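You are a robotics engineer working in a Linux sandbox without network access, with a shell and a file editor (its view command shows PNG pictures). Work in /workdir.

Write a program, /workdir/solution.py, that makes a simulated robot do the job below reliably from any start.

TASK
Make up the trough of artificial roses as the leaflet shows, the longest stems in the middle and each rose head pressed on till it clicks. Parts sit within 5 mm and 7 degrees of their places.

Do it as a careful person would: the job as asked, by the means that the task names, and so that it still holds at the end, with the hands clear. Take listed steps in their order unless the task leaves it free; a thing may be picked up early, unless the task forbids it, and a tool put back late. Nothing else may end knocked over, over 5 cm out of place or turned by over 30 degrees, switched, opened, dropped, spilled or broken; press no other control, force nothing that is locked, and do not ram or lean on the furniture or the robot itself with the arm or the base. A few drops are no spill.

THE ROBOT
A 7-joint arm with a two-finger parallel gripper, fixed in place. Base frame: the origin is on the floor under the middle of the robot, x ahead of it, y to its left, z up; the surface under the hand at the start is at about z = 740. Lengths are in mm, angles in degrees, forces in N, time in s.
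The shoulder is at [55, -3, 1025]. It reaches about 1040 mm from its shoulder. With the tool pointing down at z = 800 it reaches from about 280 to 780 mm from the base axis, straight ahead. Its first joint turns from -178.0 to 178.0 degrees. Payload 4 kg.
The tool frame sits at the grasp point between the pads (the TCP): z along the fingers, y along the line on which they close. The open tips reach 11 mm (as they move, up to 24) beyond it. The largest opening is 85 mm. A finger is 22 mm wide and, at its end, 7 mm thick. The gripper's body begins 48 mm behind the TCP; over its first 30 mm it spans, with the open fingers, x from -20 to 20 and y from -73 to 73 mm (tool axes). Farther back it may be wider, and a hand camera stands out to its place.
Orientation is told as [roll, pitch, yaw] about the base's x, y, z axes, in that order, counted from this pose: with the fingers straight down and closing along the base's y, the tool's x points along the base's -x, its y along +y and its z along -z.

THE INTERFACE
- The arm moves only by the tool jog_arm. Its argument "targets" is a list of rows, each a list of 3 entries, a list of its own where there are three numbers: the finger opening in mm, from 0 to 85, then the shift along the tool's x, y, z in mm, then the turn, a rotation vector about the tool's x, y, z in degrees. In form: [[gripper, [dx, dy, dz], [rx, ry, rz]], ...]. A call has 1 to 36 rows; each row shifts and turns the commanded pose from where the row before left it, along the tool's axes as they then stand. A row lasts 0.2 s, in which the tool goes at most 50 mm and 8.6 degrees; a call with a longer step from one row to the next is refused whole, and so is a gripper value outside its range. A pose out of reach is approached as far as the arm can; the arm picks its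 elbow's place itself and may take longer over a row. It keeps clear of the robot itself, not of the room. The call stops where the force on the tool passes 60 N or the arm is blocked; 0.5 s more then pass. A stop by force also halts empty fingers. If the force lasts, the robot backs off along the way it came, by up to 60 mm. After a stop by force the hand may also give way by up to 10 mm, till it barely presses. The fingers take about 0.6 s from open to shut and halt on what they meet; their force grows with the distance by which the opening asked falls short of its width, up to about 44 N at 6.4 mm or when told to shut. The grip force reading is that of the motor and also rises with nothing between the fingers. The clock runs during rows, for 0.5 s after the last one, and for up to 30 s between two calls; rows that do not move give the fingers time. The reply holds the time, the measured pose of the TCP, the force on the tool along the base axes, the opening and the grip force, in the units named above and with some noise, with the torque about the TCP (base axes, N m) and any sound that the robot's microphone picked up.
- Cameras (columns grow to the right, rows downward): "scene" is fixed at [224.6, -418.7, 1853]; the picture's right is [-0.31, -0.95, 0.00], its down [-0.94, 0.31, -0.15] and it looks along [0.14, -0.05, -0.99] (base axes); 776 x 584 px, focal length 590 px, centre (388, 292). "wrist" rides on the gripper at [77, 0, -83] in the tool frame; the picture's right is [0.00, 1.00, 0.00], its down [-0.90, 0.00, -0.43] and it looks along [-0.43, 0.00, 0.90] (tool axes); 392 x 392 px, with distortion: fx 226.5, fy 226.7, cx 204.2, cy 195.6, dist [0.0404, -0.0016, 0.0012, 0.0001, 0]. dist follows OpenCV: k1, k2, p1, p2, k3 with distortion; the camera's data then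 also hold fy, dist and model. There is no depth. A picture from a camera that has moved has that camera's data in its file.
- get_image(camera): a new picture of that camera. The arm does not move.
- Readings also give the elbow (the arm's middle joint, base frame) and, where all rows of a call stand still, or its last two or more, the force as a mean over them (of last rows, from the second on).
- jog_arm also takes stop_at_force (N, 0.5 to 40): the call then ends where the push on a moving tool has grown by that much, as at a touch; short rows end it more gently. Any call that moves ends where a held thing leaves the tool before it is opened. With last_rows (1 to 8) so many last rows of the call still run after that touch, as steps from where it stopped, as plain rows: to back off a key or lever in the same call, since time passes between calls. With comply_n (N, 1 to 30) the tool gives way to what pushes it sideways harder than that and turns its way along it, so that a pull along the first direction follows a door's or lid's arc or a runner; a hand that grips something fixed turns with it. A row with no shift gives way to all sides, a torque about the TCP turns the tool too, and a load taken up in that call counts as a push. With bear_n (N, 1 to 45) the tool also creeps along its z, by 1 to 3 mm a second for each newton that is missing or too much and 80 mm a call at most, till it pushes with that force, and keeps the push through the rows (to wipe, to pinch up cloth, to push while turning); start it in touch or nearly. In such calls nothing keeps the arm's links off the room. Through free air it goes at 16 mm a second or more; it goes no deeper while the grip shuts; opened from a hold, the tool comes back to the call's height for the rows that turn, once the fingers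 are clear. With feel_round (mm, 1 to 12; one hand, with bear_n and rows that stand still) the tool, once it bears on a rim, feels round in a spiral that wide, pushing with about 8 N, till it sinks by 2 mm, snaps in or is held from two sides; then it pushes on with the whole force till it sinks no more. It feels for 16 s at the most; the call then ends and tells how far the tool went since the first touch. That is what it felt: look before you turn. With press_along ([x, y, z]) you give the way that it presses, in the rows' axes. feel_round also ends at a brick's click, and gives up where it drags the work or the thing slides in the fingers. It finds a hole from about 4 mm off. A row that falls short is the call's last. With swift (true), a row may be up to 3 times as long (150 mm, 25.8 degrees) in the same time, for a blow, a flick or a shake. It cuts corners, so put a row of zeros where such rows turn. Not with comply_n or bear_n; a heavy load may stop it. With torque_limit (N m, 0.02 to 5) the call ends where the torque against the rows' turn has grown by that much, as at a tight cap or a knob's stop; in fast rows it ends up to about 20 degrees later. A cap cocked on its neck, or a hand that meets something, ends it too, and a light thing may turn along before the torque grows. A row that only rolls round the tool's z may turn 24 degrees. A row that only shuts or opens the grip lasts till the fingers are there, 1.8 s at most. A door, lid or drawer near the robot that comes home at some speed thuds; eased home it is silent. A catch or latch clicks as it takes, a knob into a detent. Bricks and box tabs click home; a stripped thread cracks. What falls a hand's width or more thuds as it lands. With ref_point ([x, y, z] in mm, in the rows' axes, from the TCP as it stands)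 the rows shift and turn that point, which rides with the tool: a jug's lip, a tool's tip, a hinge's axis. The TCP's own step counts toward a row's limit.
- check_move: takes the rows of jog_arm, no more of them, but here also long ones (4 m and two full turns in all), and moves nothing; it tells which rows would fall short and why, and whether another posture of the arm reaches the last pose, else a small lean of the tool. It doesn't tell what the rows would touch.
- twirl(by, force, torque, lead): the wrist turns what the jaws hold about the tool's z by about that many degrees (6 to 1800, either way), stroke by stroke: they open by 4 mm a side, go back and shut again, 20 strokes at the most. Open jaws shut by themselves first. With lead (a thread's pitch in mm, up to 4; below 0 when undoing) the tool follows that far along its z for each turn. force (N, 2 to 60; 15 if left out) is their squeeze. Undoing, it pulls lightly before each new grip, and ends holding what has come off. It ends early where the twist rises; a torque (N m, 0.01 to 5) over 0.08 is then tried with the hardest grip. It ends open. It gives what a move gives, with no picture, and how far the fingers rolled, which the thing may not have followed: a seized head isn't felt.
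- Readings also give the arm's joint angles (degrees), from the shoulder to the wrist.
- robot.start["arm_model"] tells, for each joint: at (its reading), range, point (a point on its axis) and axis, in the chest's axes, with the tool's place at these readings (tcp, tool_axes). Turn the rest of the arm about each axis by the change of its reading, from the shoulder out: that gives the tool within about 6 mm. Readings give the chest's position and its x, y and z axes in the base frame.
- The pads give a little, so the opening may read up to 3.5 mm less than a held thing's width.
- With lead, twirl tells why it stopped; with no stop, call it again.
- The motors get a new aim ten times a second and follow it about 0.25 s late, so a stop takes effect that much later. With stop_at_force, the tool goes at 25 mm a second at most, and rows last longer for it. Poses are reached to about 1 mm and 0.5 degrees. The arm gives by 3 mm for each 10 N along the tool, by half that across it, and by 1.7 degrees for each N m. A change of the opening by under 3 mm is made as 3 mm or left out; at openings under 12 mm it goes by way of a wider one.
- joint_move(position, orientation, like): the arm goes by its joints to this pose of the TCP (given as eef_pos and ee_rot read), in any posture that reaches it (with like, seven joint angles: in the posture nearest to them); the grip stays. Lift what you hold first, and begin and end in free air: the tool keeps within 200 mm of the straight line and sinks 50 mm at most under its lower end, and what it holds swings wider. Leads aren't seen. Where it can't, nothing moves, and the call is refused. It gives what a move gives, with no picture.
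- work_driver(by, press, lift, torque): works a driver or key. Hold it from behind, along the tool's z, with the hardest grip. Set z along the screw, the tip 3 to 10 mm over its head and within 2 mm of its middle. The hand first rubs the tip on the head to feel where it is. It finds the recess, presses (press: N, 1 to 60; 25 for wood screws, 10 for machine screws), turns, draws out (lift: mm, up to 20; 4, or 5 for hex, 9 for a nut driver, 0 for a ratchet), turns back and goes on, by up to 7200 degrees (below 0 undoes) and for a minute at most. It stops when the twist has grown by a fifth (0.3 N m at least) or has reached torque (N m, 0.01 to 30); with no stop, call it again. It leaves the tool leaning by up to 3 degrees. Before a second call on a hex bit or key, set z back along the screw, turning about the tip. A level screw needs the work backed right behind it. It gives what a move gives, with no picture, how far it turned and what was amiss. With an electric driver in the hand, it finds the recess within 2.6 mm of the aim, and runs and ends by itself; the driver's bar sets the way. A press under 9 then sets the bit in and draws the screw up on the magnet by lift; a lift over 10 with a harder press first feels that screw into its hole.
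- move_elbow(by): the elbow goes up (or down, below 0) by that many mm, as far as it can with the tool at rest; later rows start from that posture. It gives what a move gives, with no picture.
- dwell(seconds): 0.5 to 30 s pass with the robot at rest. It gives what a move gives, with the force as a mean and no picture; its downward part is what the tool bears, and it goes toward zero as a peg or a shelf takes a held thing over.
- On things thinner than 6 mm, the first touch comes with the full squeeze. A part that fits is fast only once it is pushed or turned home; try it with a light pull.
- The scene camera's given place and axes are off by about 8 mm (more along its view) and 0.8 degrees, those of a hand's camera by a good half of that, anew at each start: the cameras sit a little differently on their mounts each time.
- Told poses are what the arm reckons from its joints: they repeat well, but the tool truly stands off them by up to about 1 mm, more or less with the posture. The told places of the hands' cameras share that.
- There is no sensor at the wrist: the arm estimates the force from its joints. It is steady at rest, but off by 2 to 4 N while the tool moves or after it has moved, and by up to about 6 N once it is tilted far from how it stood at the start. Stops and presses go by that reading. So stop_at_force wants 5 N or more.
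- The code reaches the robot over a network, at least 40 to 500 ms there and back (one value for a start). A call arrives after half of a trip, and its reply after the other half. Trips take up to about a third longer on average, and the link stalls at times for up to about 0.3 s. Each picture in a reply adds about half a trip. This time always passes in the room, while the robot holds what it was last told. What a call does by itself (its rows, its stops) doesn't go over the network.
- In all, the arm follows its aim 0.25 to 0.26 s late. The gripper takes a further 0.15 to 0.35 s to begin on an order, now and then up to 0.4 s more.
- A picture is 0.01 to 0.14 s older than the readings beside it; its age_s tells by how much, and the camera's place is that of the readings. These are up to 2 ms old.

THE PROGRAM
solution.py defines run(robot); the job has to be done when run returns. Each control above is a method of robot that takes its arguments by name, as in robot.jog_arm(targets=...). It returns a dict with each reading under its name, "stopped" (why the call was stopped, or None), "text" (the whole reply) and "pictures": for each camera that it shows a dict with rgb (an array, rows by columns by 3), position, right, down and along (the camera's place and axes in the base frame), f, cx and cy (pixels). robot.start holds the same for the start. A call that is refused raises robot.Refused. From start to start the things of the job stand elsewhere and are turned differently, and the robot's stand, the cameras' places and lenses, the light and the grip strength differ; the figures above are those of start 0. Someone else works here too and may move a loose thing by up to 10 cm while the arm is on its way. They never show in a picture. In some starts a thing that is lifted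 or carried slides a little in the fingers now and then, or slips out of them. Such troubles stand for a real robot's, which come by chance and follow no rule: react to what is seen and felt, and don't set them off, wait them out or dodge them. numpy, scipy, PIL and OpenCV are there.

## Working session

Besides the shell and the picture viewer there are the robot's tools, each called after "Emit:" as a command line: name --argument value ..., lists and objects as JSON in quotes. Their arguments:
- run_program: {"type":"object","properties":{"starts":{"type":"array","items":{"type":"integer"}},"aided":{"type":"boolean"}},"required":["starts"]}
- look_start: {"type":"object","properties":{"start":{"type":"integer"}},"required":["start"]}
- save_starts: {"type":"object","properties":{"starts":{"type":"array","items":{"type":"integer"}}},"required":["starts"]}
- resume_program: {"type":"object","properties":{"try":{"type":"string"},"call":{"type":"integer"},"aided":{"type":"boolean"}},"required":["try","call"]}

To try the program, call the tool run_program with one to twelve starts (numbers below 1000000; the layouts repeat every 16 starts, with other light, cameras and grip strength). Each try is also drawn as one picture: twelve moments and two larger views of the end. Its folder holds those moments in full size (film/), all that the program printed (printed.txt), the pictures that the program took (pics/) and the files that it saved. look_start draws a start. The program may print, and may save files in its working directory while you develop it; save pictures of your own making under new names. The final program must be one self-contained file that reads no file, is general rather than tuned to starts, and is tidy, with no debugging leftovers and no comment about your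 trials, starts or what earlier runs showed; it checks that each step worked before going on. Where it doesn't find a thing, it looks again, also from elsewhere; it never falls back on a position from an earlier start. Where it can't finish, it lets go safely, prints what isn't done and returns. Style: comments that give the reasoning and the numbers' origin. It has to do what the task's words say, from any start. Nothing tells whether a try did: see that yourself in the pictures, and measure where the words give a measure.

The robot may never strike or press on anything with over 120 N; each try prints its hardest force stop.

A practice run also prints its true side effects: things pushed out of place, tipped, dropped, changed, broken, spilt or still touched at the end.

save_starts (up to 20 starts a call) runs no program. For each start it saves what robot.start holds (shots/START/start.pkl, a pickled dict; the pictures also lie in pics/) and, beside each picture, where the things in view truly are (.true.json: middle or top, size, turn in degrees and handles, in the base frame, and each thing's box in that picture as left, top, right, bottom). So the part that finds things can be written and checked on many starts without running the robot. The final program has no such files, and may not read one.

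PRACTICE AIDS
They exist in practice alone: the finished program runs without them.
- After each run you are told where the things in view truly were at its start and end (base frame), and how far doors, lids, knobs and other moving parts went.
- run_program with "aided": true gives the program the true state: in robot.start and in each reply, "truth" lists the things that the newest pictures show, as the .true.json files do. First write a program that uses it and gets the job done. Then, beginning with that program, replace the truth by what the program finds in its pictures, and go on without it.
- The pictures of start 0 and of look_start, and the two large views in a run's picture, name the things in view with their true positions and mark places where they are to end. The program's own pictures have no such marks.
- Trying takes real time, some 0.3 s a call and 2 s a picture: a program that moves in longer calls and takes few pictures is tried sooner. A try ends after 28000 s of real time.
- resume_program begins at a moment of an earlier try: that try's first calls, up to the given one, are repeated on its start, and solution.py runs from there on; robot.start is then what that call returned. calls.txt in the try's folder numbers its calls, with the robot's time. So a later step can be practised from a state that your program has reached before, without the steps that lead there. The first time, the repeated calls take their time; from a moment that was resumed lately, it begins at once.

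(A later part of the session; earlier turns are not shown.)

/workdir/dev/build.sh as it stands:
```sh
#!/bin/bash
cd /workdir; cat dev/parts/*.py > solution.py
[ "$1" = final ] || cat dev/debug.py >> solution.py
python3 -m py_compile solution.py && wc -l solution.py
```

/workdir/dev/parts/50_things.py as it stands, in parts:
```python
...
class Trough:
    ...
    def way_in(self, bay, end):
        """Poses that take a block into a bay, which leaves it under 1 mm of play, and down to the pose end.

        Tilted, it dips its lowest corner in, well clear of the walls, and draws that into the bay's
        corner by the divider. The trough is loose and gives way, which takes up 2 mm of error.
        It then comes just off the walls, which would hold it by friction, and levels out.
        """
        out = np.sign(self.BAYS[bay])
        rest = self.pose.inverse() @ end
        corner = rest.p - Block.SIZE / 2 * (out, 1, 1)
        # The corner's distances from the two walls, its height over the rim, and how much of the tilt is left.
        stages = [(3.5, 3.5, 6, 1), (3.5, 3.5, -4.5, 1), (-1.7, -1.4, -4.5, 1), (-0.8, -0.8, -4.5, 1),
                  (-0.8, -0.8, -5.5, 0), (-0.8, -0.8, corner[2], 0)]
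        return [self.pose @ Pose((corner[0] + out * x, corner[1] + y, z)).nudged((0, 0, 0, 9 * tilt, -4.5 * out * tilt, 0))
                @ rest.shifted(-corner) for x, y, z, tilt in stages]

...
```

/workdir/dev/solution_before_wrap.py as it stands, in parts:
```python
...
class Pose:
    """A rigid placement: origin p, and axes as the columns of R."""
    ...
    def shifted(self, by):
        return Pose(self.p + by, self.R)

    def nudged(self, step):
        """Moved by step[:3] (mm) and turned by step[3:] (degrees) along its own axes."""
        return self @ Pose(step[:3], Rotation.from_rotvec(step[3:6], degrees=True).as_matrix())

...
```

```bash
cd /workdir && python3 - <<'EOF'
p='dev/parts/50_things.py'; s=open(p).read()
a="""        return [self.pose @ Pose((corner[0] + out * x, corner[1] + y, z)).nudged((0, 0, 0, 9 * tilt, -4.5 * out * tilt, 0))
                @ rest.shifted(-corner) for x, y, z, tilt in stages]"""
b="""        return [self.pose @ Pose((corner[0] + out * x, corner[1] + y, z))
                .nudged((0, 0, 0, 9 * tilt, -4.5 * out * tilt, 0)) @ rest.shifted(-corner) for x, y, z, tilt in stages]"""
assert s.count(a)==1
open(p,'w').write(s.replace(a,b))
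EOF
sed -n 222,250p dev/parts/50_things.py; echo ......; sed -n 528,556p dev/parts/50_things.py; awk 'length>120{print FILENAME":"FNR":\n"$0}' dev/parts/*.py; dev/build.sh final; python3 -c "import solution"; ls dev/*.txt
```

```text
                   for x in (0, -30, 30, -60, 60) for spin in (0, 180) for depth in (8, 3)]
        return shallow + [(grip.nudged((0, 0, 0, slant, 0, 0)), cost + 3 * abs(slant))
                          for grip, cost in self.grips() for slant in (0, -5, 5, -10, 10, -15, 15)]

    def lying(self):
        """Its axes when it lies by itself on a level top."""
        return axes(UP, self.pose.x)

    def face_holes(self, views):
        """Turns its frame about x so that z leaves the face that shows the three dark holes."""
        ring = np.array([11 * heading(a) for a in range(0, 360, 45)])
        mouths = np.array([(x, 0, 25) for x in self.HOLES])
        scores = []
        for quarter in range(4):
            pose, dark = self.pose.nudged((0, 0, 0, 90 * quarter, 0, 0)), []
            for view in views:
                if angle(view.pose.p - pose(mouths[1]), pose.z) < 62:
                    inside, beside = view.project(pose(mouths)), view.project(pose(mouths[:, None] + ring))
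                    green = view.rgb[..., 1]
                    ratio = view.sample(green, inside) / np.median(view.sample(green, beside), axis=1)
                    dark += list(1 - ratio[view.shows(inside)])
            # A face that no picture shows has them if no other does, most likely the lowest.
            scores.append(np.median(dark) if len(dark) > 1 else 0.12 - 0.02 * pose.z[2])
        self.pose = self.pose.nudged((0, 0, 0, 90 * np.argmax(scores), 0, 0))

    @classmethod
    def find(cls, views, ground, height, known):
        """The blocks near the pose ground, with their middles at about that height, outside the known shapes."""
        cells = ground(grid(np.arange(-640, 640, 4), np.arange(-400, 500, 4), [height + 15]))[:, :, 0]
......
        calyx = grid((-3, 0, 3), (-3, 0, 3), (2, 6, 10, 14)).reshape(-1, 3)
        peg = grid((-3, 3), (-3, 3), (-4, -8, -12)).reshape(-1, 3)
        middles = level(self.pose((0, 0, 30))) + grid(*[np.arange(-20, 21, 2)] * 2, [self.surface]).reshape(-1, 1, 3)
        # From outside, white petals are as light as the table.
        petals = [view.mask("pink") | view.mask("yellow") | (view.rgb.min(axis=2) > 0.8) for view in views]
        found, spin = [], np.degrees(np.arctan2(-self.pose.y[0], self.pose.y[1]))
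        for tilt, height in rests:
            on_peg = (tilt, height) == self.RESTS[0]
            for yaw in range(0, 360, 10) if tilt % 180 else [spin]:
                R = turn(UP, yaw) @ turn(EY, tilt)
                origins = middles + height * UP - level(30 * R[:, 2])
                pose, scores = Pose(origins[len(origins) // 2, 0], R), -norm(middles - middles.mean(axis=0))[:, 0] / 3
                for view, coloured in zip(views, petals):
                    def shown(mask, points):
                        return view.at(mask, view.project(origins + points @ R.T)).sum(axis=1)

                    seen = calyx[~hidden(pose(calyx), view.pose.p, self.screens + [Drum(pose, 20, 44, 19)])]
                    side = unit(np.cross(pose.local(view.pose.p), UP))
                    beside = np.array([z * UP + s * side for z in (2, 6, 10) for s in (-9.5, 9.5)])
                    green = view.mask("green")
                    scores += 1.5 * shown(green, seen) - 0.5 * len(seen) - 6 * shown(green, beside)
                    scores += shown(coloured, self.BLOOM) / 2 + on_peg * shown(view.mask("wood"), peg)
                found.append((scores.max(), Pose(origins[scores.argmax(), 0], R), on_peg))
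        _, self.pose, self.on_peg = max(found, key=lambda entry: entry[0])

    def refine(self, views):
        """Fits it to the pictures: on its peg if it was there, or else however it may have come to rest."""
        start = self.pose
        for rests in [self.RESTS[:1], self.RESTS] if self.on_peg else [self.RESTS]:
2387 solution.py
dev/resume.txt
```

Emit:
run_program --starts '[131,132,133,134,135,136,137,138,139,140,141,142]' --aided false

```text
start 131: the program ran to its end; ended at 1178 s after 764 calls; force stops 0; side effects: none; picture: runs/036_start131/film.png
truly, at the start (base frame, mm): moss block middle [416.0, -351.0, 774.0], turned -19.0 degrees; moss block middle [483.0, -617.0, 774.0], turned -135.0 degrees; short stem middle [621.0, -82.0, 756.0], turned 88.0 degrees; medium stem middle [621.0, -202.0, 831.0], turned -135.0 degrees; long stem middle [625.0, -314.0, 845.0], turned -135.0 degrees; long stem middle [568.0, -255.0, 846.0], turned -135.0 degrees; medium stem middle [677.0, -259.0, 831.0], turned -135.0 degrees; short stem middle [491.0, -259.0, 765.0], turned -172.0 degrees; yellow rose head middle [254.0, -566.0, 787.0], turned -135.0 degrees; pink rose head middle [258.0, -675.0, 787.0], turned -135.0 degrees; white rose head middle [198.0, -509.0, 787.0], turned -135.0 degrees; white rose head middle [201.0, -619.0, 787.0], turned -135.0 degrees; pink rose head middle [145.0, -562.0, 787.0], turned -135.0 degrees; yellow rose head middle [311.0, -622.0, 787.0], turned -135.0 degrees; flower kit board middle [449.0, -449.0, 758.0], turned -135.0 degrees; flower trough middle [486.0, -486.0, 772.0], turned -135.0 degrees
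truly, at the end (base frame, mm): moss block middle [538.0, -430.0, 782.0], turned -134.0 degrees; moss block middle [430.0, -541.0, 782.0], turned -134.0 degrees; short stem middle [571.0, -394.0, 836.0], turned 84.0 degrees; medium stem middle [433.0, -541.0, 850.0], turned -89.0 degrees; long stem middle [498.0, -467.0, 865.0], turned 88.0 degrees; long stem middle [469.0, -504.0, 865.0], turned -97.0 degrees; medium stem middle [538.0, -434.0, 850.0], turned -166.0 degrees; short stem middle [397.0, -575.0, 835.0], turned -48.0 degrees; yellow rose head middle [394.0, -578.0, 910.0], turned -105.0 degrees; pink rose head middle [430.0, -541.0, 940.0], turned -90.0 degrees; white rose head middle [502.0, -467.0, 970.0], turned -75.0 degrees; white rose head middle [466.0, -504.0, 970.0], turned -75.0 degrees; pink rose head middle [537.0, -430.0, 940.0], turned -119.0 degrees; yellow rose head middle [576.0, -395.0, 910.0], turned -135.0 degrees; flower trough middle [484.0, -485.0, 772.0], turned -135.0 degrees; flower kit board middle [449.0, -449.0, 758.0], turned -135.0 degrees
The trough is made up.

start 132: the program ran to its end; ended at 1153 s after 724 calls; force stops 0; side effects: none; picture: runs/036_start132/film.png
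truly, at the start (base frame, mm): moss block middle [368.0, -354.0, 774.0], turned -44.0 degrees; moss block middle [640.0, -504.0, 770.0], turned 101.0 degrees; short stem middle [565.0, -77.0, 815.0], turned -135.0 degrees; medium stem middle [621.0, -131.0, 831.0], turned -135.0 degrees; long stem middle [751.0, -266.0, 758.0], turned -116.0 degrees; long stem middle [568.0, -184.0, 846.0], turned -135.0 degrees; medium stem middle [707.0, -220.0, 767.0], turned -14.0 degrees; short stem middle [491.0, -143.0, 764.0], turned 22.0 degrees; yellow rose head middle [254.0, -495.0, 787.0], turned -135.0 degrees; pink rose head middle [258.0, -605.0, 787.0], turned -135.0 degrees; white rose head middle [198.0, -438.0, 787.0], turned -135.0 degrees; white rose head middle [201.0, -548.0, 787.0], turned -135.0 degrees; pink rose head middle [145.0, -491.0, 787.0], turned -135.0 degrees; yellow rose head middle [311.0, -552.0, 787.0], turned -135.0 degrees; flower kit board middle [449.0, -378.0, 758.0], turned -135.0 degrees; flower trough middle [486.0, -415.0, 772.0], turned -135.0 degrees
truly, at the end (base frame, mm): moss block middle [541.0, -361.0, 782.0], turned -135.0 degrees; moss block middle [431.0, -471.0, 782.0], turned 45.0 degrees; short stem middle [574.0, -321.0, 835.0], turned 47.0 degrees; medium stem middle [545.0, -358.0, 850.0], turned -57.0 degrees; long stem middle [471.0, -432.0, 865.0], turned -52.0 degrees; long stem middle [509.0, -396.0, 865.0], turned -63.0 degrees; medium stem middle [435.0, -468.0, 850.0], turned -55.0 degrees; short stem middle [391.0, -506.0, 835.0], turned 70.0 degrees; yellow rose head middle [395.0, -507.0, 910.0], turned 0.0 degrees; pink rose head middle [432.0, -471.0, 940.0], turned -105.0 degrees; white rose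 head middle [468.0, -434.0, 970.0], turned -90.0 degrees; white rose head middle [505.0, -397.0, 970.0], turned -90.0 degrees; pink rose head middle [542.0, -360.0, 940.0], turned -90.0 degrees; yellow rose head middle [577.0, -324.0, 910.0], turned -135.0 degrees; flower trough middle [486.0, -415.0, 772.0], turned -135.0 degrees; flower kit board middle [449.0, -378.0, 758.0], turned -135.0 degrees
The trough is made up.

start 133: the program ran to its end; ended at 1566 s after 792 calls; force stops 0; side effects: none; picture: runs/036_start133/film.png
truly, at the start (base frame, mm): moss block middle [286.0, -416.0, 774.0], turned -146.0 degrees; moss block middle [377.0, -653.0, 774.0], turned -135.0 degrees; short stem middle [546.0, -131.0, 751.0], turned -42.0 degrees; medium stem middle [445.0, -111.0, 758.0], turned 160.0 degrees; long stem middle [519.0, -349.0, 845.0], turned -135.0 degrees; long stem middle [463.0, -292.0, 846.0], turned -135.0 degrees; medium stem middle [594.0, -337.0, 767.0], turned -117.0 degrees; short stem middle [372.0, -279.0, 765.0], turned -104.0 degrees; yellow rose head middle [148.0, -601.0, 787.0], turned -135.0 degrees; pink rose head middle [152.0, -711.0, 787.0], turned -135.0 degrees; white rose head middle [92.0, -544.0, 787.0], turned -135.0 degrees; white rose head middle [95.0, -654.0, 787.0], turned -135.0 degrees; pink rose head middle [39.0, -598.0, 787.0], turned -135.0 degrees; yellow rose head middle [205.0, -658.0, 787.0], turned -135.0 degrees; flower kit board middle [343.0, -484.0, 758.0], turned -135.0 degrees; flower trough middle [380.0, -521.0, 772.0], turned -135.0 degrees
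truly, at the end (base frame, mm): moss block middle [433.0, -467.0, 782.0], turned 45.0 degrees; moss block middle [324.0, -577.0, 782.0], turned -135.0 degrees; short stem middle [471.0, -434.0, 835.0], turned -153.0 degrees; medium stem middle [430.0, -466.0, 850.0], turned 81.0 degrees; long stem middle [394.0, -501.0, 865.0], turned 46.0 degrees; long stem middle [358.0, -536.0, 865.0], turned 48.0 degrees; medium stem middle [328.0, -576.0, 850.0], turned -63.0 degrees; short stem middle [291.0, -611.0, 835.0], turned -48.0 degrees; yellow rose head middle [469.0, -430.0, 910.0], turned -134.0 degrees; pink rose head middle [434.0, -467.0, 940.0], turned -59.0 degrees; white rose head middle [362.0, -537.0, 970.0], turned -90.0 degrees; white rose head middle [397.0, -504.0, 970.0], turned -90.0 degrees; pink rose head middle [325.0, -578.0, 940.0], turned -105.0 degrees; yellow rose head middle [289.0, -614.0, 910.0], turned -135.0 degrees; flower trough middle [379.0, -521.0, 772.0], turned -135.0 degrees; flower kit board middle [343.0, -484.0, 758.0], turned -135.0 degrees
truly, parts that move: pedal bin lid turns from 0 (shut) to 94 (open) degrees: -0 at the start, -0 to -0 on the way, -0 at the end
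The trough is made up.

start 134: the program ran to its end; ended at 1154 s after 768 calls; force stops 0; side effects: none; picture: runs/036_start134/film.png
truly, at the start (base frame, mm): moss block middle [546.0, -483.0, 774.0], turned -135.0 degrees; moss block middle [412.0, -617.0, 774.0], turned -135.0 degrees; short stem middle [494.0, -148.0, 815.0], turned -135.0 degrees; medium stem middle [550.0, -202.0, 831.0], turned -135.0 degrees; long stem middle [554.0, -314.0, 845.0], turned -135.0 degrees; long stem middle [497.0, -255.0, 846.0], turned -135.0 degrees; medium stem middle [698.0, -358.0, 760.0], turned -114.0 degrees; short stem middle [441.0, -201.0, 815.0], turned -135.0 degrees; yellow rose head middle [184.0, -566.0, 787.0], turned -135.0 degrees; pink rose head middle [187.0, -675.0, 787.0], turned -135.0 degrees; white rose head middle [127.0, -509.0, 787.0], turned -135.0 degrees; white rose head middle [131.0, -619.0, 787.0], turned -135.0 degrees; pink rose head middle [74.0, -562.0, 787.0], turned -135.0 degrees; yellow rose head middle [240.0, -622.0, 787.0], turned -135.0 degrees
truly, at the end (base frame, mm): moss block middle [469.0, -432.0, 782.0], turned -135.0 degrees; moss block middle [359.0, -540.0, 782.0], turned -135.0 degrees; short stem middle [509.0, -396.0, 835.0], turned -93.0 degrees; medium stem middle [467.0, -435.0, 850.0], turned 165.0 degrees; long stem middle [433.0, -471.0, 866.0], turned 174.0 degrees; long stem middle [392.0, -499.0, 865.0], turned 46.0 degrees; medium stem middle [355.0, -541.0, 850.0], turned 112.0 degrees; short stem middle [320.0, -573.0, 835.0], turned 33.0 degrees; yellow rose head middle [323.0, -576.0, 910.0], turned -90.0 degrees; pink rose head middle [358.0, -539.0, 940.0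], turned -90.0 degrees; white rose head middle [436.0, -465.0, 970.0], turned -90.0 degrees; white rose head middle [395.0, -502.0, 970.0], turned -91.0 degrees; pink rose head middle [468.0, -431.0, 940.0], turned -120.0 degrees; yellow rose head middle [505.0, -396.0, 910.0], turned -105.0 degrees; flower trough middle [414.0, -485.0, 772.0], turned -135.0 degrees; flower kit board middle [378.0, -449.0, 758.0], turned -135.0 degrees
The trough is made up.

start 135: the program ran to its end; ended at 1070 s after 690 calls; force stops 0; side effects: none; picture: runs/036_start135/film.png
truly, at the start (base frame, mm): moss block middle [244.0, -385.0, 774.0], turned -114.0 degrees; moss block middle [377.0, -582.0, 774.0], turned -135.0 degrees; short stem middle [459.0, -112.0, 815.0], turned -135.0 degrees; medium stem middle [515.0, -167.0, 831.0], turned -135.0 degrees; long stem middle [519.0, -279.0, 845.0], turned -135.0 degrees; long stem middle [462.0, -219.0, 846.0], turned -135.0 degrees; medium stem middle [571.0, -223.0, 831.0], turned -135.0 degrees; short stem middle [406.0, -166.0, 815.0], turned -135.0 degrees; yellow rose head middle [148.0, -530.0, 787.0], turned -135.0 degrees; pink rose head middle [152.0, -640.0, 787.0], turned -135.0 degrees; white rose head middle [92.0, -474.0, 787.0], turned -135.0 degrees; white rose head middle [95.0, -583.0, 787.0], turned -135.0 degrees; pink rose head middle [39.0, -527.0, 787.0], turned -135.0 degrees; yellow rose head middle [205.0, -587.0, 787.0], turned -135.0 degrees
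truly, at the end (base frame, mm): moss block middle [434.0, -395.0, 782.0], turned -135.0 degrees; moss block middle [325.0, -505.0, 782.0], turned -135.0 degrees; short stem middle [466.0, -357.0, 835.0], turned 78.0 degrees; medium stem middle [329.0, -505.0, 850.0], turned -88.0 degrees; long stem middle [396.0, -435.0, 865.0], turned 148.0 degrees; long stem middle [365.0, -468.0, 865.0], turned -90.0 degrees; medium stem middle [438.0, -397.0, 850.0], turned -111.0 degrees; short stem middle [287.0, -538.0, 835.0], turned 29.0 degrees; yellow rose head middle [289.0, -542.0, 910.0], turned -105.0 degrees; pink rose head middle [435.0, -396.0, 940.0], turned -105.0 degrees; white rose head middle [361.0, -468.0, 970.0], turned -90.0 degrees; white rose head middle [397.0, -432.0, 970.0], turned -105.0 degrees; pink rose head middle [325.0, -505.0, 940.0], turned -105.0 degrees; yellow rose head middle [470.0, -358.0, 910.0], turned -134.0 degrees; flower trough middle [379.0, -450.0, 772.0], turned -135.0 degrees; flower kit board middle [343.0, -414.0, 758.0], turned -135.0 degrees
The trough is made up.

start 136: the program ran to its end; ended at 1206 s after 784 calls; force stops 0; side effects: none; picture: runs/036_start136/film.png
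truly, at the start (base frame, mm): moss block middle [409.0, -344.0, 774.0], turned -150.0 degrees; moss block middle [447.0, -582.0, 774.0], turned -135.0 degrees; short stem middle [530.0, -113.0, 815.0], turned -135.0 degrees; medium stem middle [585.0, -167.0, 831.0], turned -135.0 degrees; long stem middle [717.0, -339.0, 764.0], turned 69.0 degrees; long stem middle [532.0, -219.0, 846.0], turned -135.0 degrees; medium stem middle [693.0, -235.0, 767.0], turned -20.0 degrees; short stem middle [477.0, -166.0, 815.0], turned -135.0 degrees; yellow rose head middle [219.0, -530.0, 787.0], turned -135.0 degrees; pink rose head middle [223.0, -640.0, 787.0], turned -135.0 degrees; white rose head middle [163.0, -474.0, 787.0], turned -135.0 degrees; white rose head middle [166.0, -583.0, 787.0], turned -135.0 degrees; pink rose head middle [109.0, -527.0, 787.0], turned -135.0 degrees; yellow rose head middle [276.0, -587.0, 787.0], turned -135.0 degrees
truly, at the end (base frame, mm): moss block middle [505.0, -396.0, 782.0], turned 45.0 degrees; moss block middle [396.0, -506.0, 782.0], turned -135.0 degrees; short stem middle [538.0, -357.0, 835.0], turned 41.0 degrees; medium stem middle [399.0, -504.0, 850.0], turned -58.0 degrees; short stem middle [357.0, -546.0, 835.0], turned 146.0 degrees; yellow rose head middle [541.0, -359.0, 910.0], turned -60.0 degrees; pink rose head middle [505.0, -396.0, 940.0], turned -75.0 degrees; pink rose head middle [396.0, -506.0, 940.0], turned -105.0 degrees; yellow rose head middle [359.0, -543.0, 910.0], turned -135.0 degrees; flower trough middle [450.0, -451.0, 772.0], turned -135.0 degrees; flower kit board middle [414.0, -414.0, 758.0], turned -135.0 degrees
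Setback: the moss block did not come up.
The trough is made up.

start 137: the program ran to its end; ended at 1312 s after 901 calls; force stops 0; side effects: none; picture: runs/036_start137/film.png
truly, at the start (base frame, mm): moss block middle [262.0, -520.0, 774.0], turned -142.0 degrees; moss block middle [501.0, -605.0, 772.0], turned -8.0 degrees; short stem middle [495.0, -140.0, 756.0], turned 45.0 degrees; medium stem middle [515.0, -237.0, 831.0], turned -135.0 degrees; long stem middle [519.0, -349.0, 845.0], turned -135.0 degrees; long stem middle [462.0, -290.0, 846.0], turned -135.0 degrees; medium stem middle [571.0, -294.0, 831.0], turned -135.0 degrees; short stem middle [406.0, -236.0, 815.0], turned -135.0 degrees; yellow rose head middle [148.0, -601.0, 787.0], turned -135.0 degrees; pink rose head middle [152.0, -711.0, 787.0], turned -135.0 degrees; white rose head middle [92.0, -544.0, 787.0], turned -135.0 degrees; white rose head middle [95.0, -654.0, 787.0], turned -135.0 degrees; pink rose head middle [39.0, -598.0, 787.0], turned -135.0 degrees; yellow rose head middle [205.0, -658.0, 787.0], turned -135.0 degrees; flower kit board middle [343.0, -484.0, 758.0], turned -135.0 degrees; flower trough middle [380.0, -521.0, 772.0], turned -135.0 degrees
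truly, at the end (base frame, mm): moss block middle [435.0, -467.0, 782.0], turned 45.0 degrees; moss block middle [325.0, -576.0, 782.0], turned -135.0 degrees; short stem middle [292.0, -611.0, 835.0], turned -56.0 degrees; medium stem middle [439.0, -466.0, 850.0], turned -77.0 degrees; long stem middle [360.0, -543.0, 865.0], turned 160.0 degrees; long stem middle [397.0, -507.0, 865.0], turned 163.0 degrees; medium stem middle [325.0, -581.0, 850.0], turned 168.0 degrees; short stem middle [471.0, -434.0, 835.0], turned 173.0 degrees; pink rose head middle [435.0, -467.0, 940.0], turned -45.0 degrees; white rose head middle [361.0, -540.0, 970.0], turned -90.0 degrees; white rose head middle [398.0, -504.0, 970.0], turned -105.0 degrees; pink rose head middle [325.0, -577.0, 940.0], turned -136.0 degrees; yellow rose head middle [289.0, -613.0, 910.0], turned -120.0 degrees; flower trough middle [380.0, -521.0, 772.0], turned -135.0 degrees; flower kit board middle [343.0, -484.0, 758.0], turned -135.0 degrees
Setback: the stem does not go into its hole.
The trough is made up.

start 138: the program ran to its end; ended at 1244 s after 670 calls; force stops 0; side effects: none; picture: runs/036_start138/film.png
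truly, at the start (base frame, mm): moss block middle [432.0, -5.0, 774.0], turned -96.0 degrees; moss block middle [628.0, -195.0, 774.0], turned -90.0 degrees; short stem middle [354.0, 195.0, 815.0], turned -90.0 degrees; medium stem middle [432.0, 196.0, 831.0], turned -90.0 degrees; long stem middle [633.0, 169.0, 764.0], turned 111.0 degrees; long stem middle [431.0, 122.0, 846.0], turned -90.0 degrees; medium stem middle [512.0, 196.0, 831.0], turned -90.0 degrees; short stem middle [354.0, 120.0, 815.0], turned -90.0 degrees; yellow rose head middle [430.0, -320.0, 787.0], turned -90.0 degrees; pink rose head middle [510.0, -395.0, 787.0], turned -90.0 degrees; white rose head middle [350.0, -320.0, 787.0], turned -90.0 degrees; white rose head middle [430.0, -395.0, 787.0], turned -90.0 degrees; pink rose head middle [350.0, -395.0, 787.0], turned -90.0 degrees; yellow rose head middle [510.0, -320.0, 787.0], turned -90.0 degrees; flower trough middle [537.0, -100.0, 772.0], turned -90.0 degrees; flower kit board middle [485.0, -100.0, 758.0], turned -90.0 degrees
truly, at the end (base frame, mm): moss block middle [537.0, -178.0, 782.0], turned -90.0 degrees; moss block middle [537.0, -23.0, 782.0], turned -90.0 degrees; short stem middle [535.0, -234.0, 835.0], turned 148.0 degrees; medium stem middle [541.0, -22.0, 850.0], turned -90.0 degrees; long stem middle [534.0, -129.0, 865.0], turned 125.0 degrees; long stem middle [537.0, -79.0, 865.0], turned 175.0 degrees; medium stem middle [535.0, -181.0, 850.0], turned 150.0 degrees; short stem middle [533.0, 28.0, 835.0], turned 109.0 degrees; yellow rose head middle [537.0, 29.0, 910.0], turned -60.0 degrees; pink rose head middle [537.0, -22.0, 940.0], turned -60.0 degrees; white rose head middle [537.0,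 -126.0, 970.0], turned 0.0 degrees; white rose head middle [537.0, -75.0, 970.0], turned -30.0 degrees; pink rose head middle [537.0, -178.0, 940.0], turned -15.0 degrees; yellow rose head middle [537.0, -230.0, 910.0], turned -90.0 degrees; flower trough middle [536.0, -100.0, 772.0], turned -90.0 degrees; flower kit board middle [485.0, -100.0, 758.0], turned -90.0 degrees
The trough is made up.

start 139: the program ran to its end; ended at 953 s after 676 calls; force stops 0; side effects: none; picture: runs/036_start139/film.png
truly, at the start (base frame, mm): moss block middle [370.0, -204.0, 774.0], turned -62.0 degrees; moss block middle [539.0, -431.0, 770.0], turned -127.0 degrees; short stem middle [459.0, -42.0, 815.0], turned -135.0 degrees; medium stem middle [515.0, -96.0, 831.0], turned -135.0 degrees; long stem middle [519.0, -208.0, 845.0], turned -135.0 degrees; long stem middle [462.0, -149.0, 846.0], turned -135.0 degrees; medium stem middle [571.0, -153.0, 831.0], turned -135.0 degrees; short stem middle [406.0, -95.0, 815.0], turned -135.0 degrees; yellow rose head middle [148.0, -460.0, 787.0], turned -135.0 degrees; pink rose head middle [152.0, -569.0, 787.0], turned -135.0 degrees; white rose head middle [92.0, -403.0, 787.0], turned -135.0 degrees; white rose head middle [95.0, -513.0, 787.0], turned -135.0 degrees; pink rose head middle [39.0, -456.0, 787.0], turned -135.0 degrees; yellow rose head middle [205.0, -516.0, 787.0], turned -135.0 degrees; flower kit board middle [343.0, -343.0, 758.0], turned -135.0 degrees
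truly, at the end (base frame, mm): moss block middle [434.0, -326.0, 782.0], turned -135.0 degrees; moss block middle [325.0, -434.0, 782.0], turned -134.0 degrees; short stem middle [288.0, -475.0, 835.0], turned 156.0 degrees; medium stem middle [330.0, -435.0, 850.0], turned -93.0 degrees; long stem middle [395.0, -366.0, 865.0], turned 153.0 degrees; long stem middle [360.0, -395.0, 866.0], turned 34.0 degrees; medium stem middle [439.0, -325.0, 850.0], turned -81.0 degrees; short stem middle [469.0, -286.0, 835.0], turned 33.0 degrees; yellow rose head middle [289.0, -471.0, 910.0], turned -135.0 degrees; pink rose head middle [326.0, -435.0, 940.0], turned -104.0 degrees; white rose head middle [397.0, -362.0, 970.0], turned -120.0 degrees; white rose head middle [362.0, -399.0, 970.0], turned -90.0 degrees; pink rose head middle [435.0, -326.0, 940.0], turned -120.0 degrees; yellow rose head middle [471.0, -289.0, 910.0], turned -120.0 degrees; flower trough middle [380.0, -380.0, 772.0], turned -135.0 degrees
The trough is made up.

start 140: the program ran to its end; ended at 1494 s after 872 calls; force stops 0; side effects: none; picture: runs/036_start140/film.png
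truly, at the start (base frame, mm): moss block middle [566.0, -464.0, 770.0], turned -131.0 degrees; moss block middle [377.0, -582.0, 774.0], turned -135.0 degrees; short stem middle [459.0, -112.0, 815.0], turned -135.0 degrees; medium stem middle [515.0, -167.0, 831.0], turned -135.0 degrees; long stem middle [665.0, -261.0, 758.0], turned -91.0 degrees; long stem middle [549.0, -237.0, 783.0], turned 103.0 degrees; medium stem middle [637.0, -170.0, 754.0], turned -85.0 degrees; short stem middle [379.0, -217.0, 765.0], turned 73.0 degrees; yellow rose head middle [148.0, -530.0, 787.0], turned -135.0 degrees; pink rose head middle [152.0, -640.0, 787.0], turned -135.0 degrees; white rose head middle [92.0, -474.0, 787.0], turned -135.0 degrees; white rose head middle [95.0, -583.0, 787.0], turned -135.0 degrees; pink rose head middle [39.0, -527.0, 787.0], turned -135.0 degrees; yellow rose head middle [205.0, -587.0, 787.0], turned -135.0 degrees; flower kit board middle [343.0, -414.0, 758.0], turned -135.0 degrees; flower trough middle [380.0, -451.0, 772.0], turned -135.0 degrees
truly, at the end (base frame, mm): moss block middle [325.0, -505.0, 782.0], turned -135.0 degrees; moss block middle [433.0, -395.0, 782.0], turned -135.0 degrees; short stem middle [466.0, -360.0, 835.0], turned 135.0 degrees; medium stem middle [436.0, -394.0, 850.0], turned -87.0 degrees; long stem middle [365.0, -467.0, 865.0], turned -55.0 degrees; long stem middle [400.0, -429.0, 865.0], turned -49.0 degrees; medium stem middle [325.0, -509.0, 850.0], turned -166.0 degrees; short stem middle [290.0, -538.0, 835.0], turned -31.0 degrees; yellow rose head middle [469.0, -357.0, 910.0], turned -74.0 degrees; pink rose head middle [433.0, -395.0, 940.0], turned -104.0 degrees; white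 rose head middle [362.0, -469.0, 970.0], turned -90.0 degrees; white rose head middle [397.0, -431.0, 970.0], turned -105.0 degrees; pink rose head middle [324.0, -505.0, 940.0], turned -119.0 degrees; yellow rose head middle [288.0, -541.0, 910.0], turned -135.0 degrees; flower trough middle [379.0, -450.0, 772.0], turned -135.0 degrees; flower kit board middle [343.0, -414.0, 758.0], turned -135.0 degrees
The trough is made up.

start 141: the program ran to its end; ended at 1107 s after 760 calls; force stops 0; side effects: none; picture: runs/036_start141/film.png
truly, at the start (base frame, mm): moss block middle [368.0, -241.0, 774.0], turned 54.0 degrees; moss block middle [602.0, -536.0, 765.0], turned -154.0 degrees; short stem middle [530.0, -42.0, 815.0], turned -135.0 degrees; medium stem middle [585.0, -96.0, 831.0], turned -135.0 degrees; long stem middle [720.0, -228.0, 764.0], turned 104.0 degrees; long stem middle [532.0, -149.0, 846.0], turned -135.0 degrees; medium stem middle [691.0, -161.0, 767.0], turned -140.0 degrees; short stem middle [477.0, -95.0, 815.0], turned -135.0 degrees; yellow rose head middle [219.0, -460.0, 787.0], turned -135.0 degrees; pink rose head middle [223.0, -569.0, 787.0], turned -135.0 degrees; white rose head middle [163.0, -403.0, 787.0], turned -135.0 degrees; white rose head middle [166.0, -513.0, 787.0], turned -135.0 degrees; pink rose head middle [110.0, -456.0, 787.0], turned -135.0 degrees; yellow rose head middle [276.0, -516.0, 787.0], turned -135.0 degrees; flower kit board middle [414.0, -343.0, 758.0], turned -135.0 degrees; flower trough middle [450.0, -380.0, 772.0], turned -135.0 degrees
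truly, at the end (base frame, mm): moss block middle [504.0, -324.0, 782.0], turned 45.0 degrees; moss block middle [395.0, -435.0, 782.0], turned 45.0 degrees; medium stem middle [508.0, -325.0, 850.0], turned -93.0 degrees; long stem middle [428.0, -397.0, 865.0], turned 79.0 degrees; long stem middle [465.0, -357.0, 865.0], turned 33.0 degrees; medium stem middle [398.0, -433.0, 850.0], turned -63.0 degrees; short stem middle [357.0, -468.0, 835.0], turned 30.0 degrees; yellow rose head middle [541.0, -288.0, 910.0], turned -135.0 degrees; pink rose head middle [395.0, -435.0, 940.0], turned -105.0 degrees; white rose head middle [467.0, -360.0, 970.0], turned -90.0 degrees; white rose head middle [431.0, -398.0, 970.0], turned -90.0 degrees; pink rose head middle [504.0, -325.0, 940.0], turned -90.0 degrees; yellow rose head middle [359.0, -471.0, 910.0], turned -135.0 degrees; flower trough middle [450.0, -380.0, 772.0], turned -135.0 degrees; flower kit board middle [414.0, -343.0, 758.0], turned -135.0 degrees
The trough is made up.

start 142: the program ran to its end; ended at 1068 s after 692 calls; force stops 0; side effects: none; picture: runs/036_start142/film.png
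truly, at the start (base frame, mm): moss block middle [360.0, -336.0, 774.0], turned 153.0 degrees; moss block middle [625.0, -512.0, 770.0], turned 173.0 degrees; short stem middle [530.0, -112.0, 815.0], turned -135.0 degrees; medium stem middle [585.0, -167.0, 831.0], turned -135.0 degrees; long stem middle [593.0, -280.0, 845.0], turned -79.0 degrees; long stem middle [538.0, -276.0, 759.0], turned -139.0 degrees; medium stem middle [642.0, -223.0, 831.0], turned -135.0 degrees; short stem middle [477.0, -166.0, 815.0], turned -135.0 degrees; yellow rose head middle [219.0, -530.0, 787.0], turned -135.0 degrees; pink rose head middle [223.0, -640.0, 787.0], turned -135.0 degrees; white rose head middle [163.0, -474.0, 787.0], turned -135.0 degrees; white rose head middle [166.0, -583.0, 787.0], turned -135.0 degrees; pink rose head middle [110.0, -527.0, 787.0], turned -135.0 degrees; yellow rose head middle [276.0, -587.0, 787.0], turned -135.0 degrees; flower kit board middle [414.0, -414.0, 758.0], turned -135.0 degrees; flower trough middle [450.0, -450.0, 772.0], turned -135.0 degrees
truly, at the end (base frame, mm): moss block middle [505.0, -397.0, 782.0], turned 45.0 degrees; moss block middle [396.0, -505.0, 782.0], turned 45.0 degrees; short stem middle [540.0, -357.0, 835.0], turned 34.0 degrees; medium stem middle [400.0, -504.0, 850.0], turned -78.0 degrees; long stem middle [472.0, -432.0, 865.0], turned -88.0 degrees; long stem middle [435.0, -466.0, 865.0], turned -51.0 degrees; medium stem middle [509.0, -398.0, 850.0], turned -99.0 degrees; short stem middle [357.0, -546.0, 835.0], turned 147.0 degrees; yellow rose head middle [542.0, -360.0, 910.0], turned -104.0 degrees; pink rose head middle [505.0, -397.0, 940.0], turned -75.0 degrees; white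 rose head middle [432.0, -468.0, 970.0], turned -90.0 degrees; white rose head middle [468.0, -430.0, 970.0], turned -90.0 degrees; pink rose head middle [396.0, -505.0, 940.0], turned -105.0 degrees; yellow rose head middle [359.0, -542.0, 910.0], turned -135.0 degrees; flower trough middle [450.0, -450.0, 772.0], turned -135.0 degrees; flower kit board middle [414.0, -414.0, 758.0], turned -135.0 degrees
The trough is made up.
```

View /workdir/runs/036_start136/film.png

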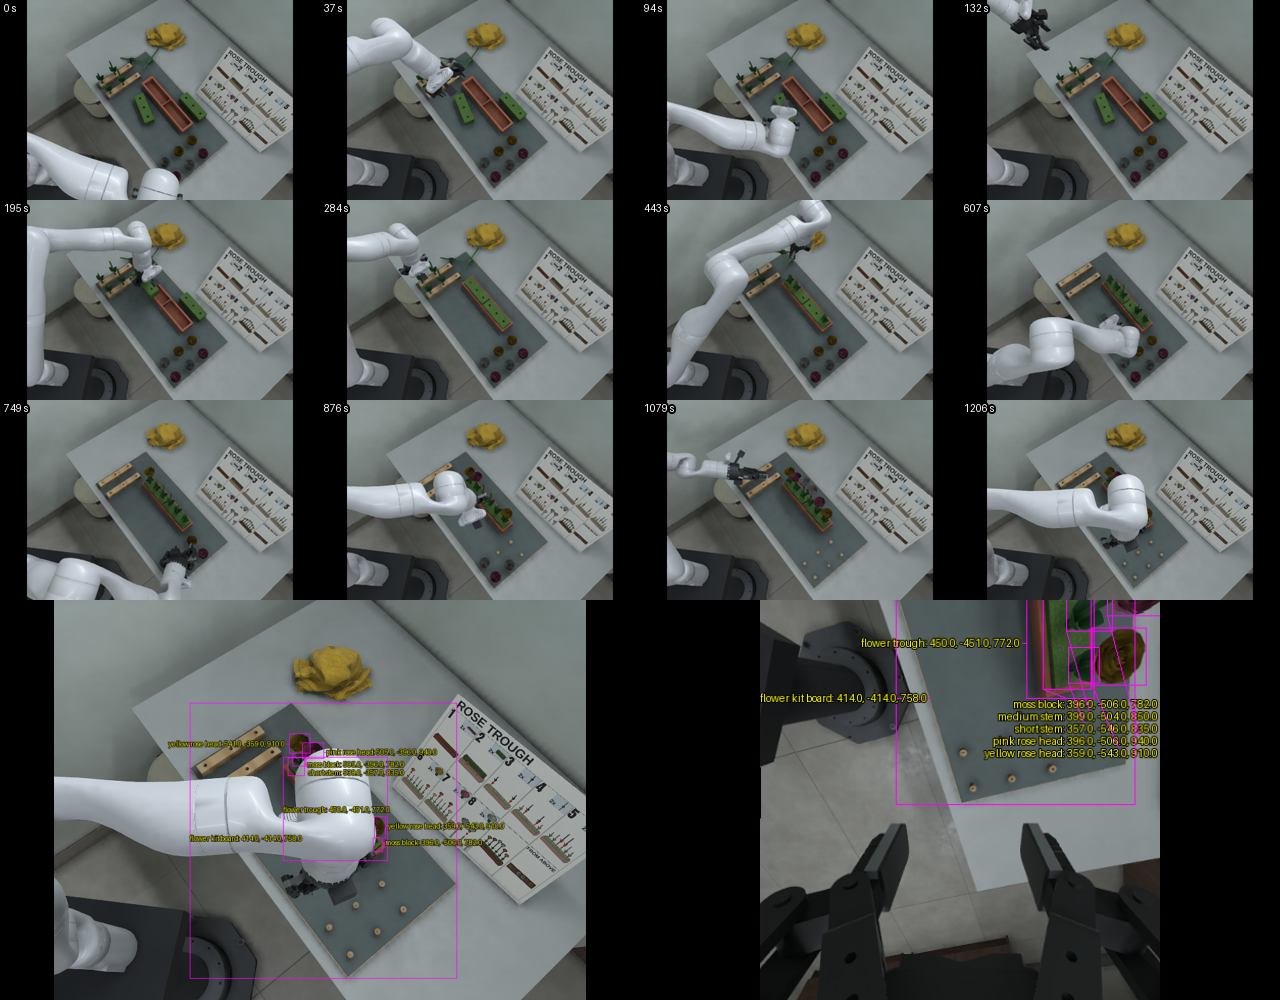

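View /workdir/runs/036_start137/film.png

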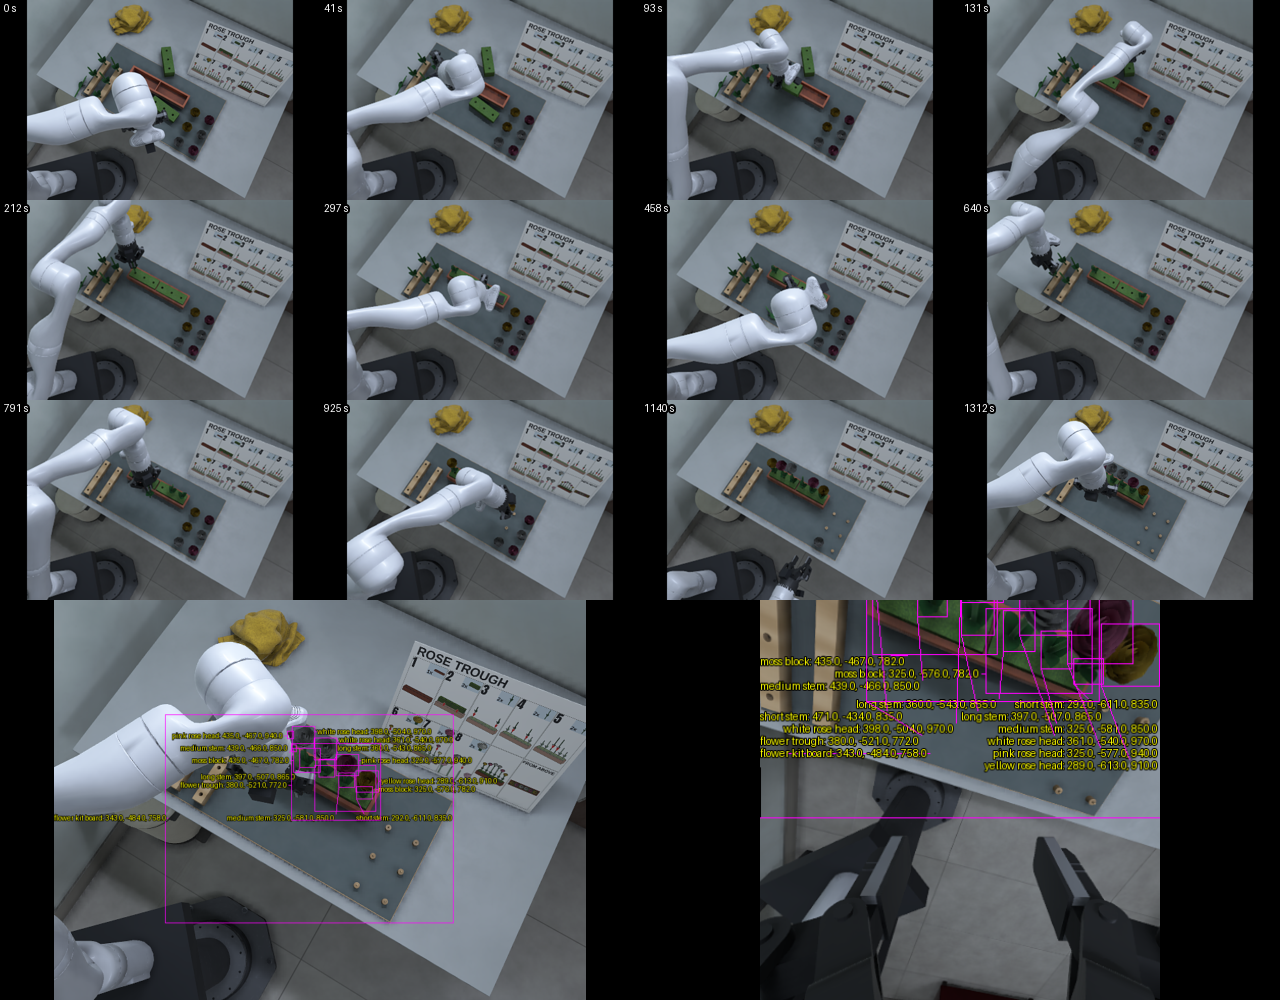

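```bash
cd /workdir; ls runs/036_start136 runs/036_start136/film; ls runs/036_start136/pics | wc -l; ls runs/036_start136/pics | tail -4; head -30 runs/036_start136/calls.txt | cut -c1-200
```

```text
runs/036_start136:
calls.txt
film
film.png
pics
printed.txt
solution.py

runs/036_start136/film:
00_0s.png
01_37s.png
02_94s.png
03_132s.png
04_195s.png
05_284s.png
06_443s.png
07_607s.png
08_749s.png
09_876s.png
10_1079s.png
11_1206s.png
364
834_wrist.json
834_wrist.png
840_wrist.json
840_wrist.png
1 1.0 s jog_arm
2 2.2 s jog_arm
3 2.4 s get_image
4 4.0 s jog_arm
5 5.9 s jog_arm
6 6.0 s get_image
7 8.0 s jog_arm
8 9.6 s jog_arm
9 10.6 s move_elbow
10 12.8 s jog_arm
11 14.4 s move_elbow
12 14.6 s get_image
13 15.8 s jog_arm
14 16.0 s get_image
15 17.3 s jog_arm
16 17.4 s get_image
17 20.0 s jog_arm
18 20.1 s get_image
19 21.3 s jog_arm
20 21.4 s get_image
21 22.7 s jog_arm
22 22.8 s get_image
23 24.2 s jog_arm
24 25.6 s jog_arm
25 26.6 s move_elbow
26 26.7 s get_image
27 27.8 s jog_arm
28 28.0 s get_image
29 29.3 s jog_arm
30 29.4 s get_image
```

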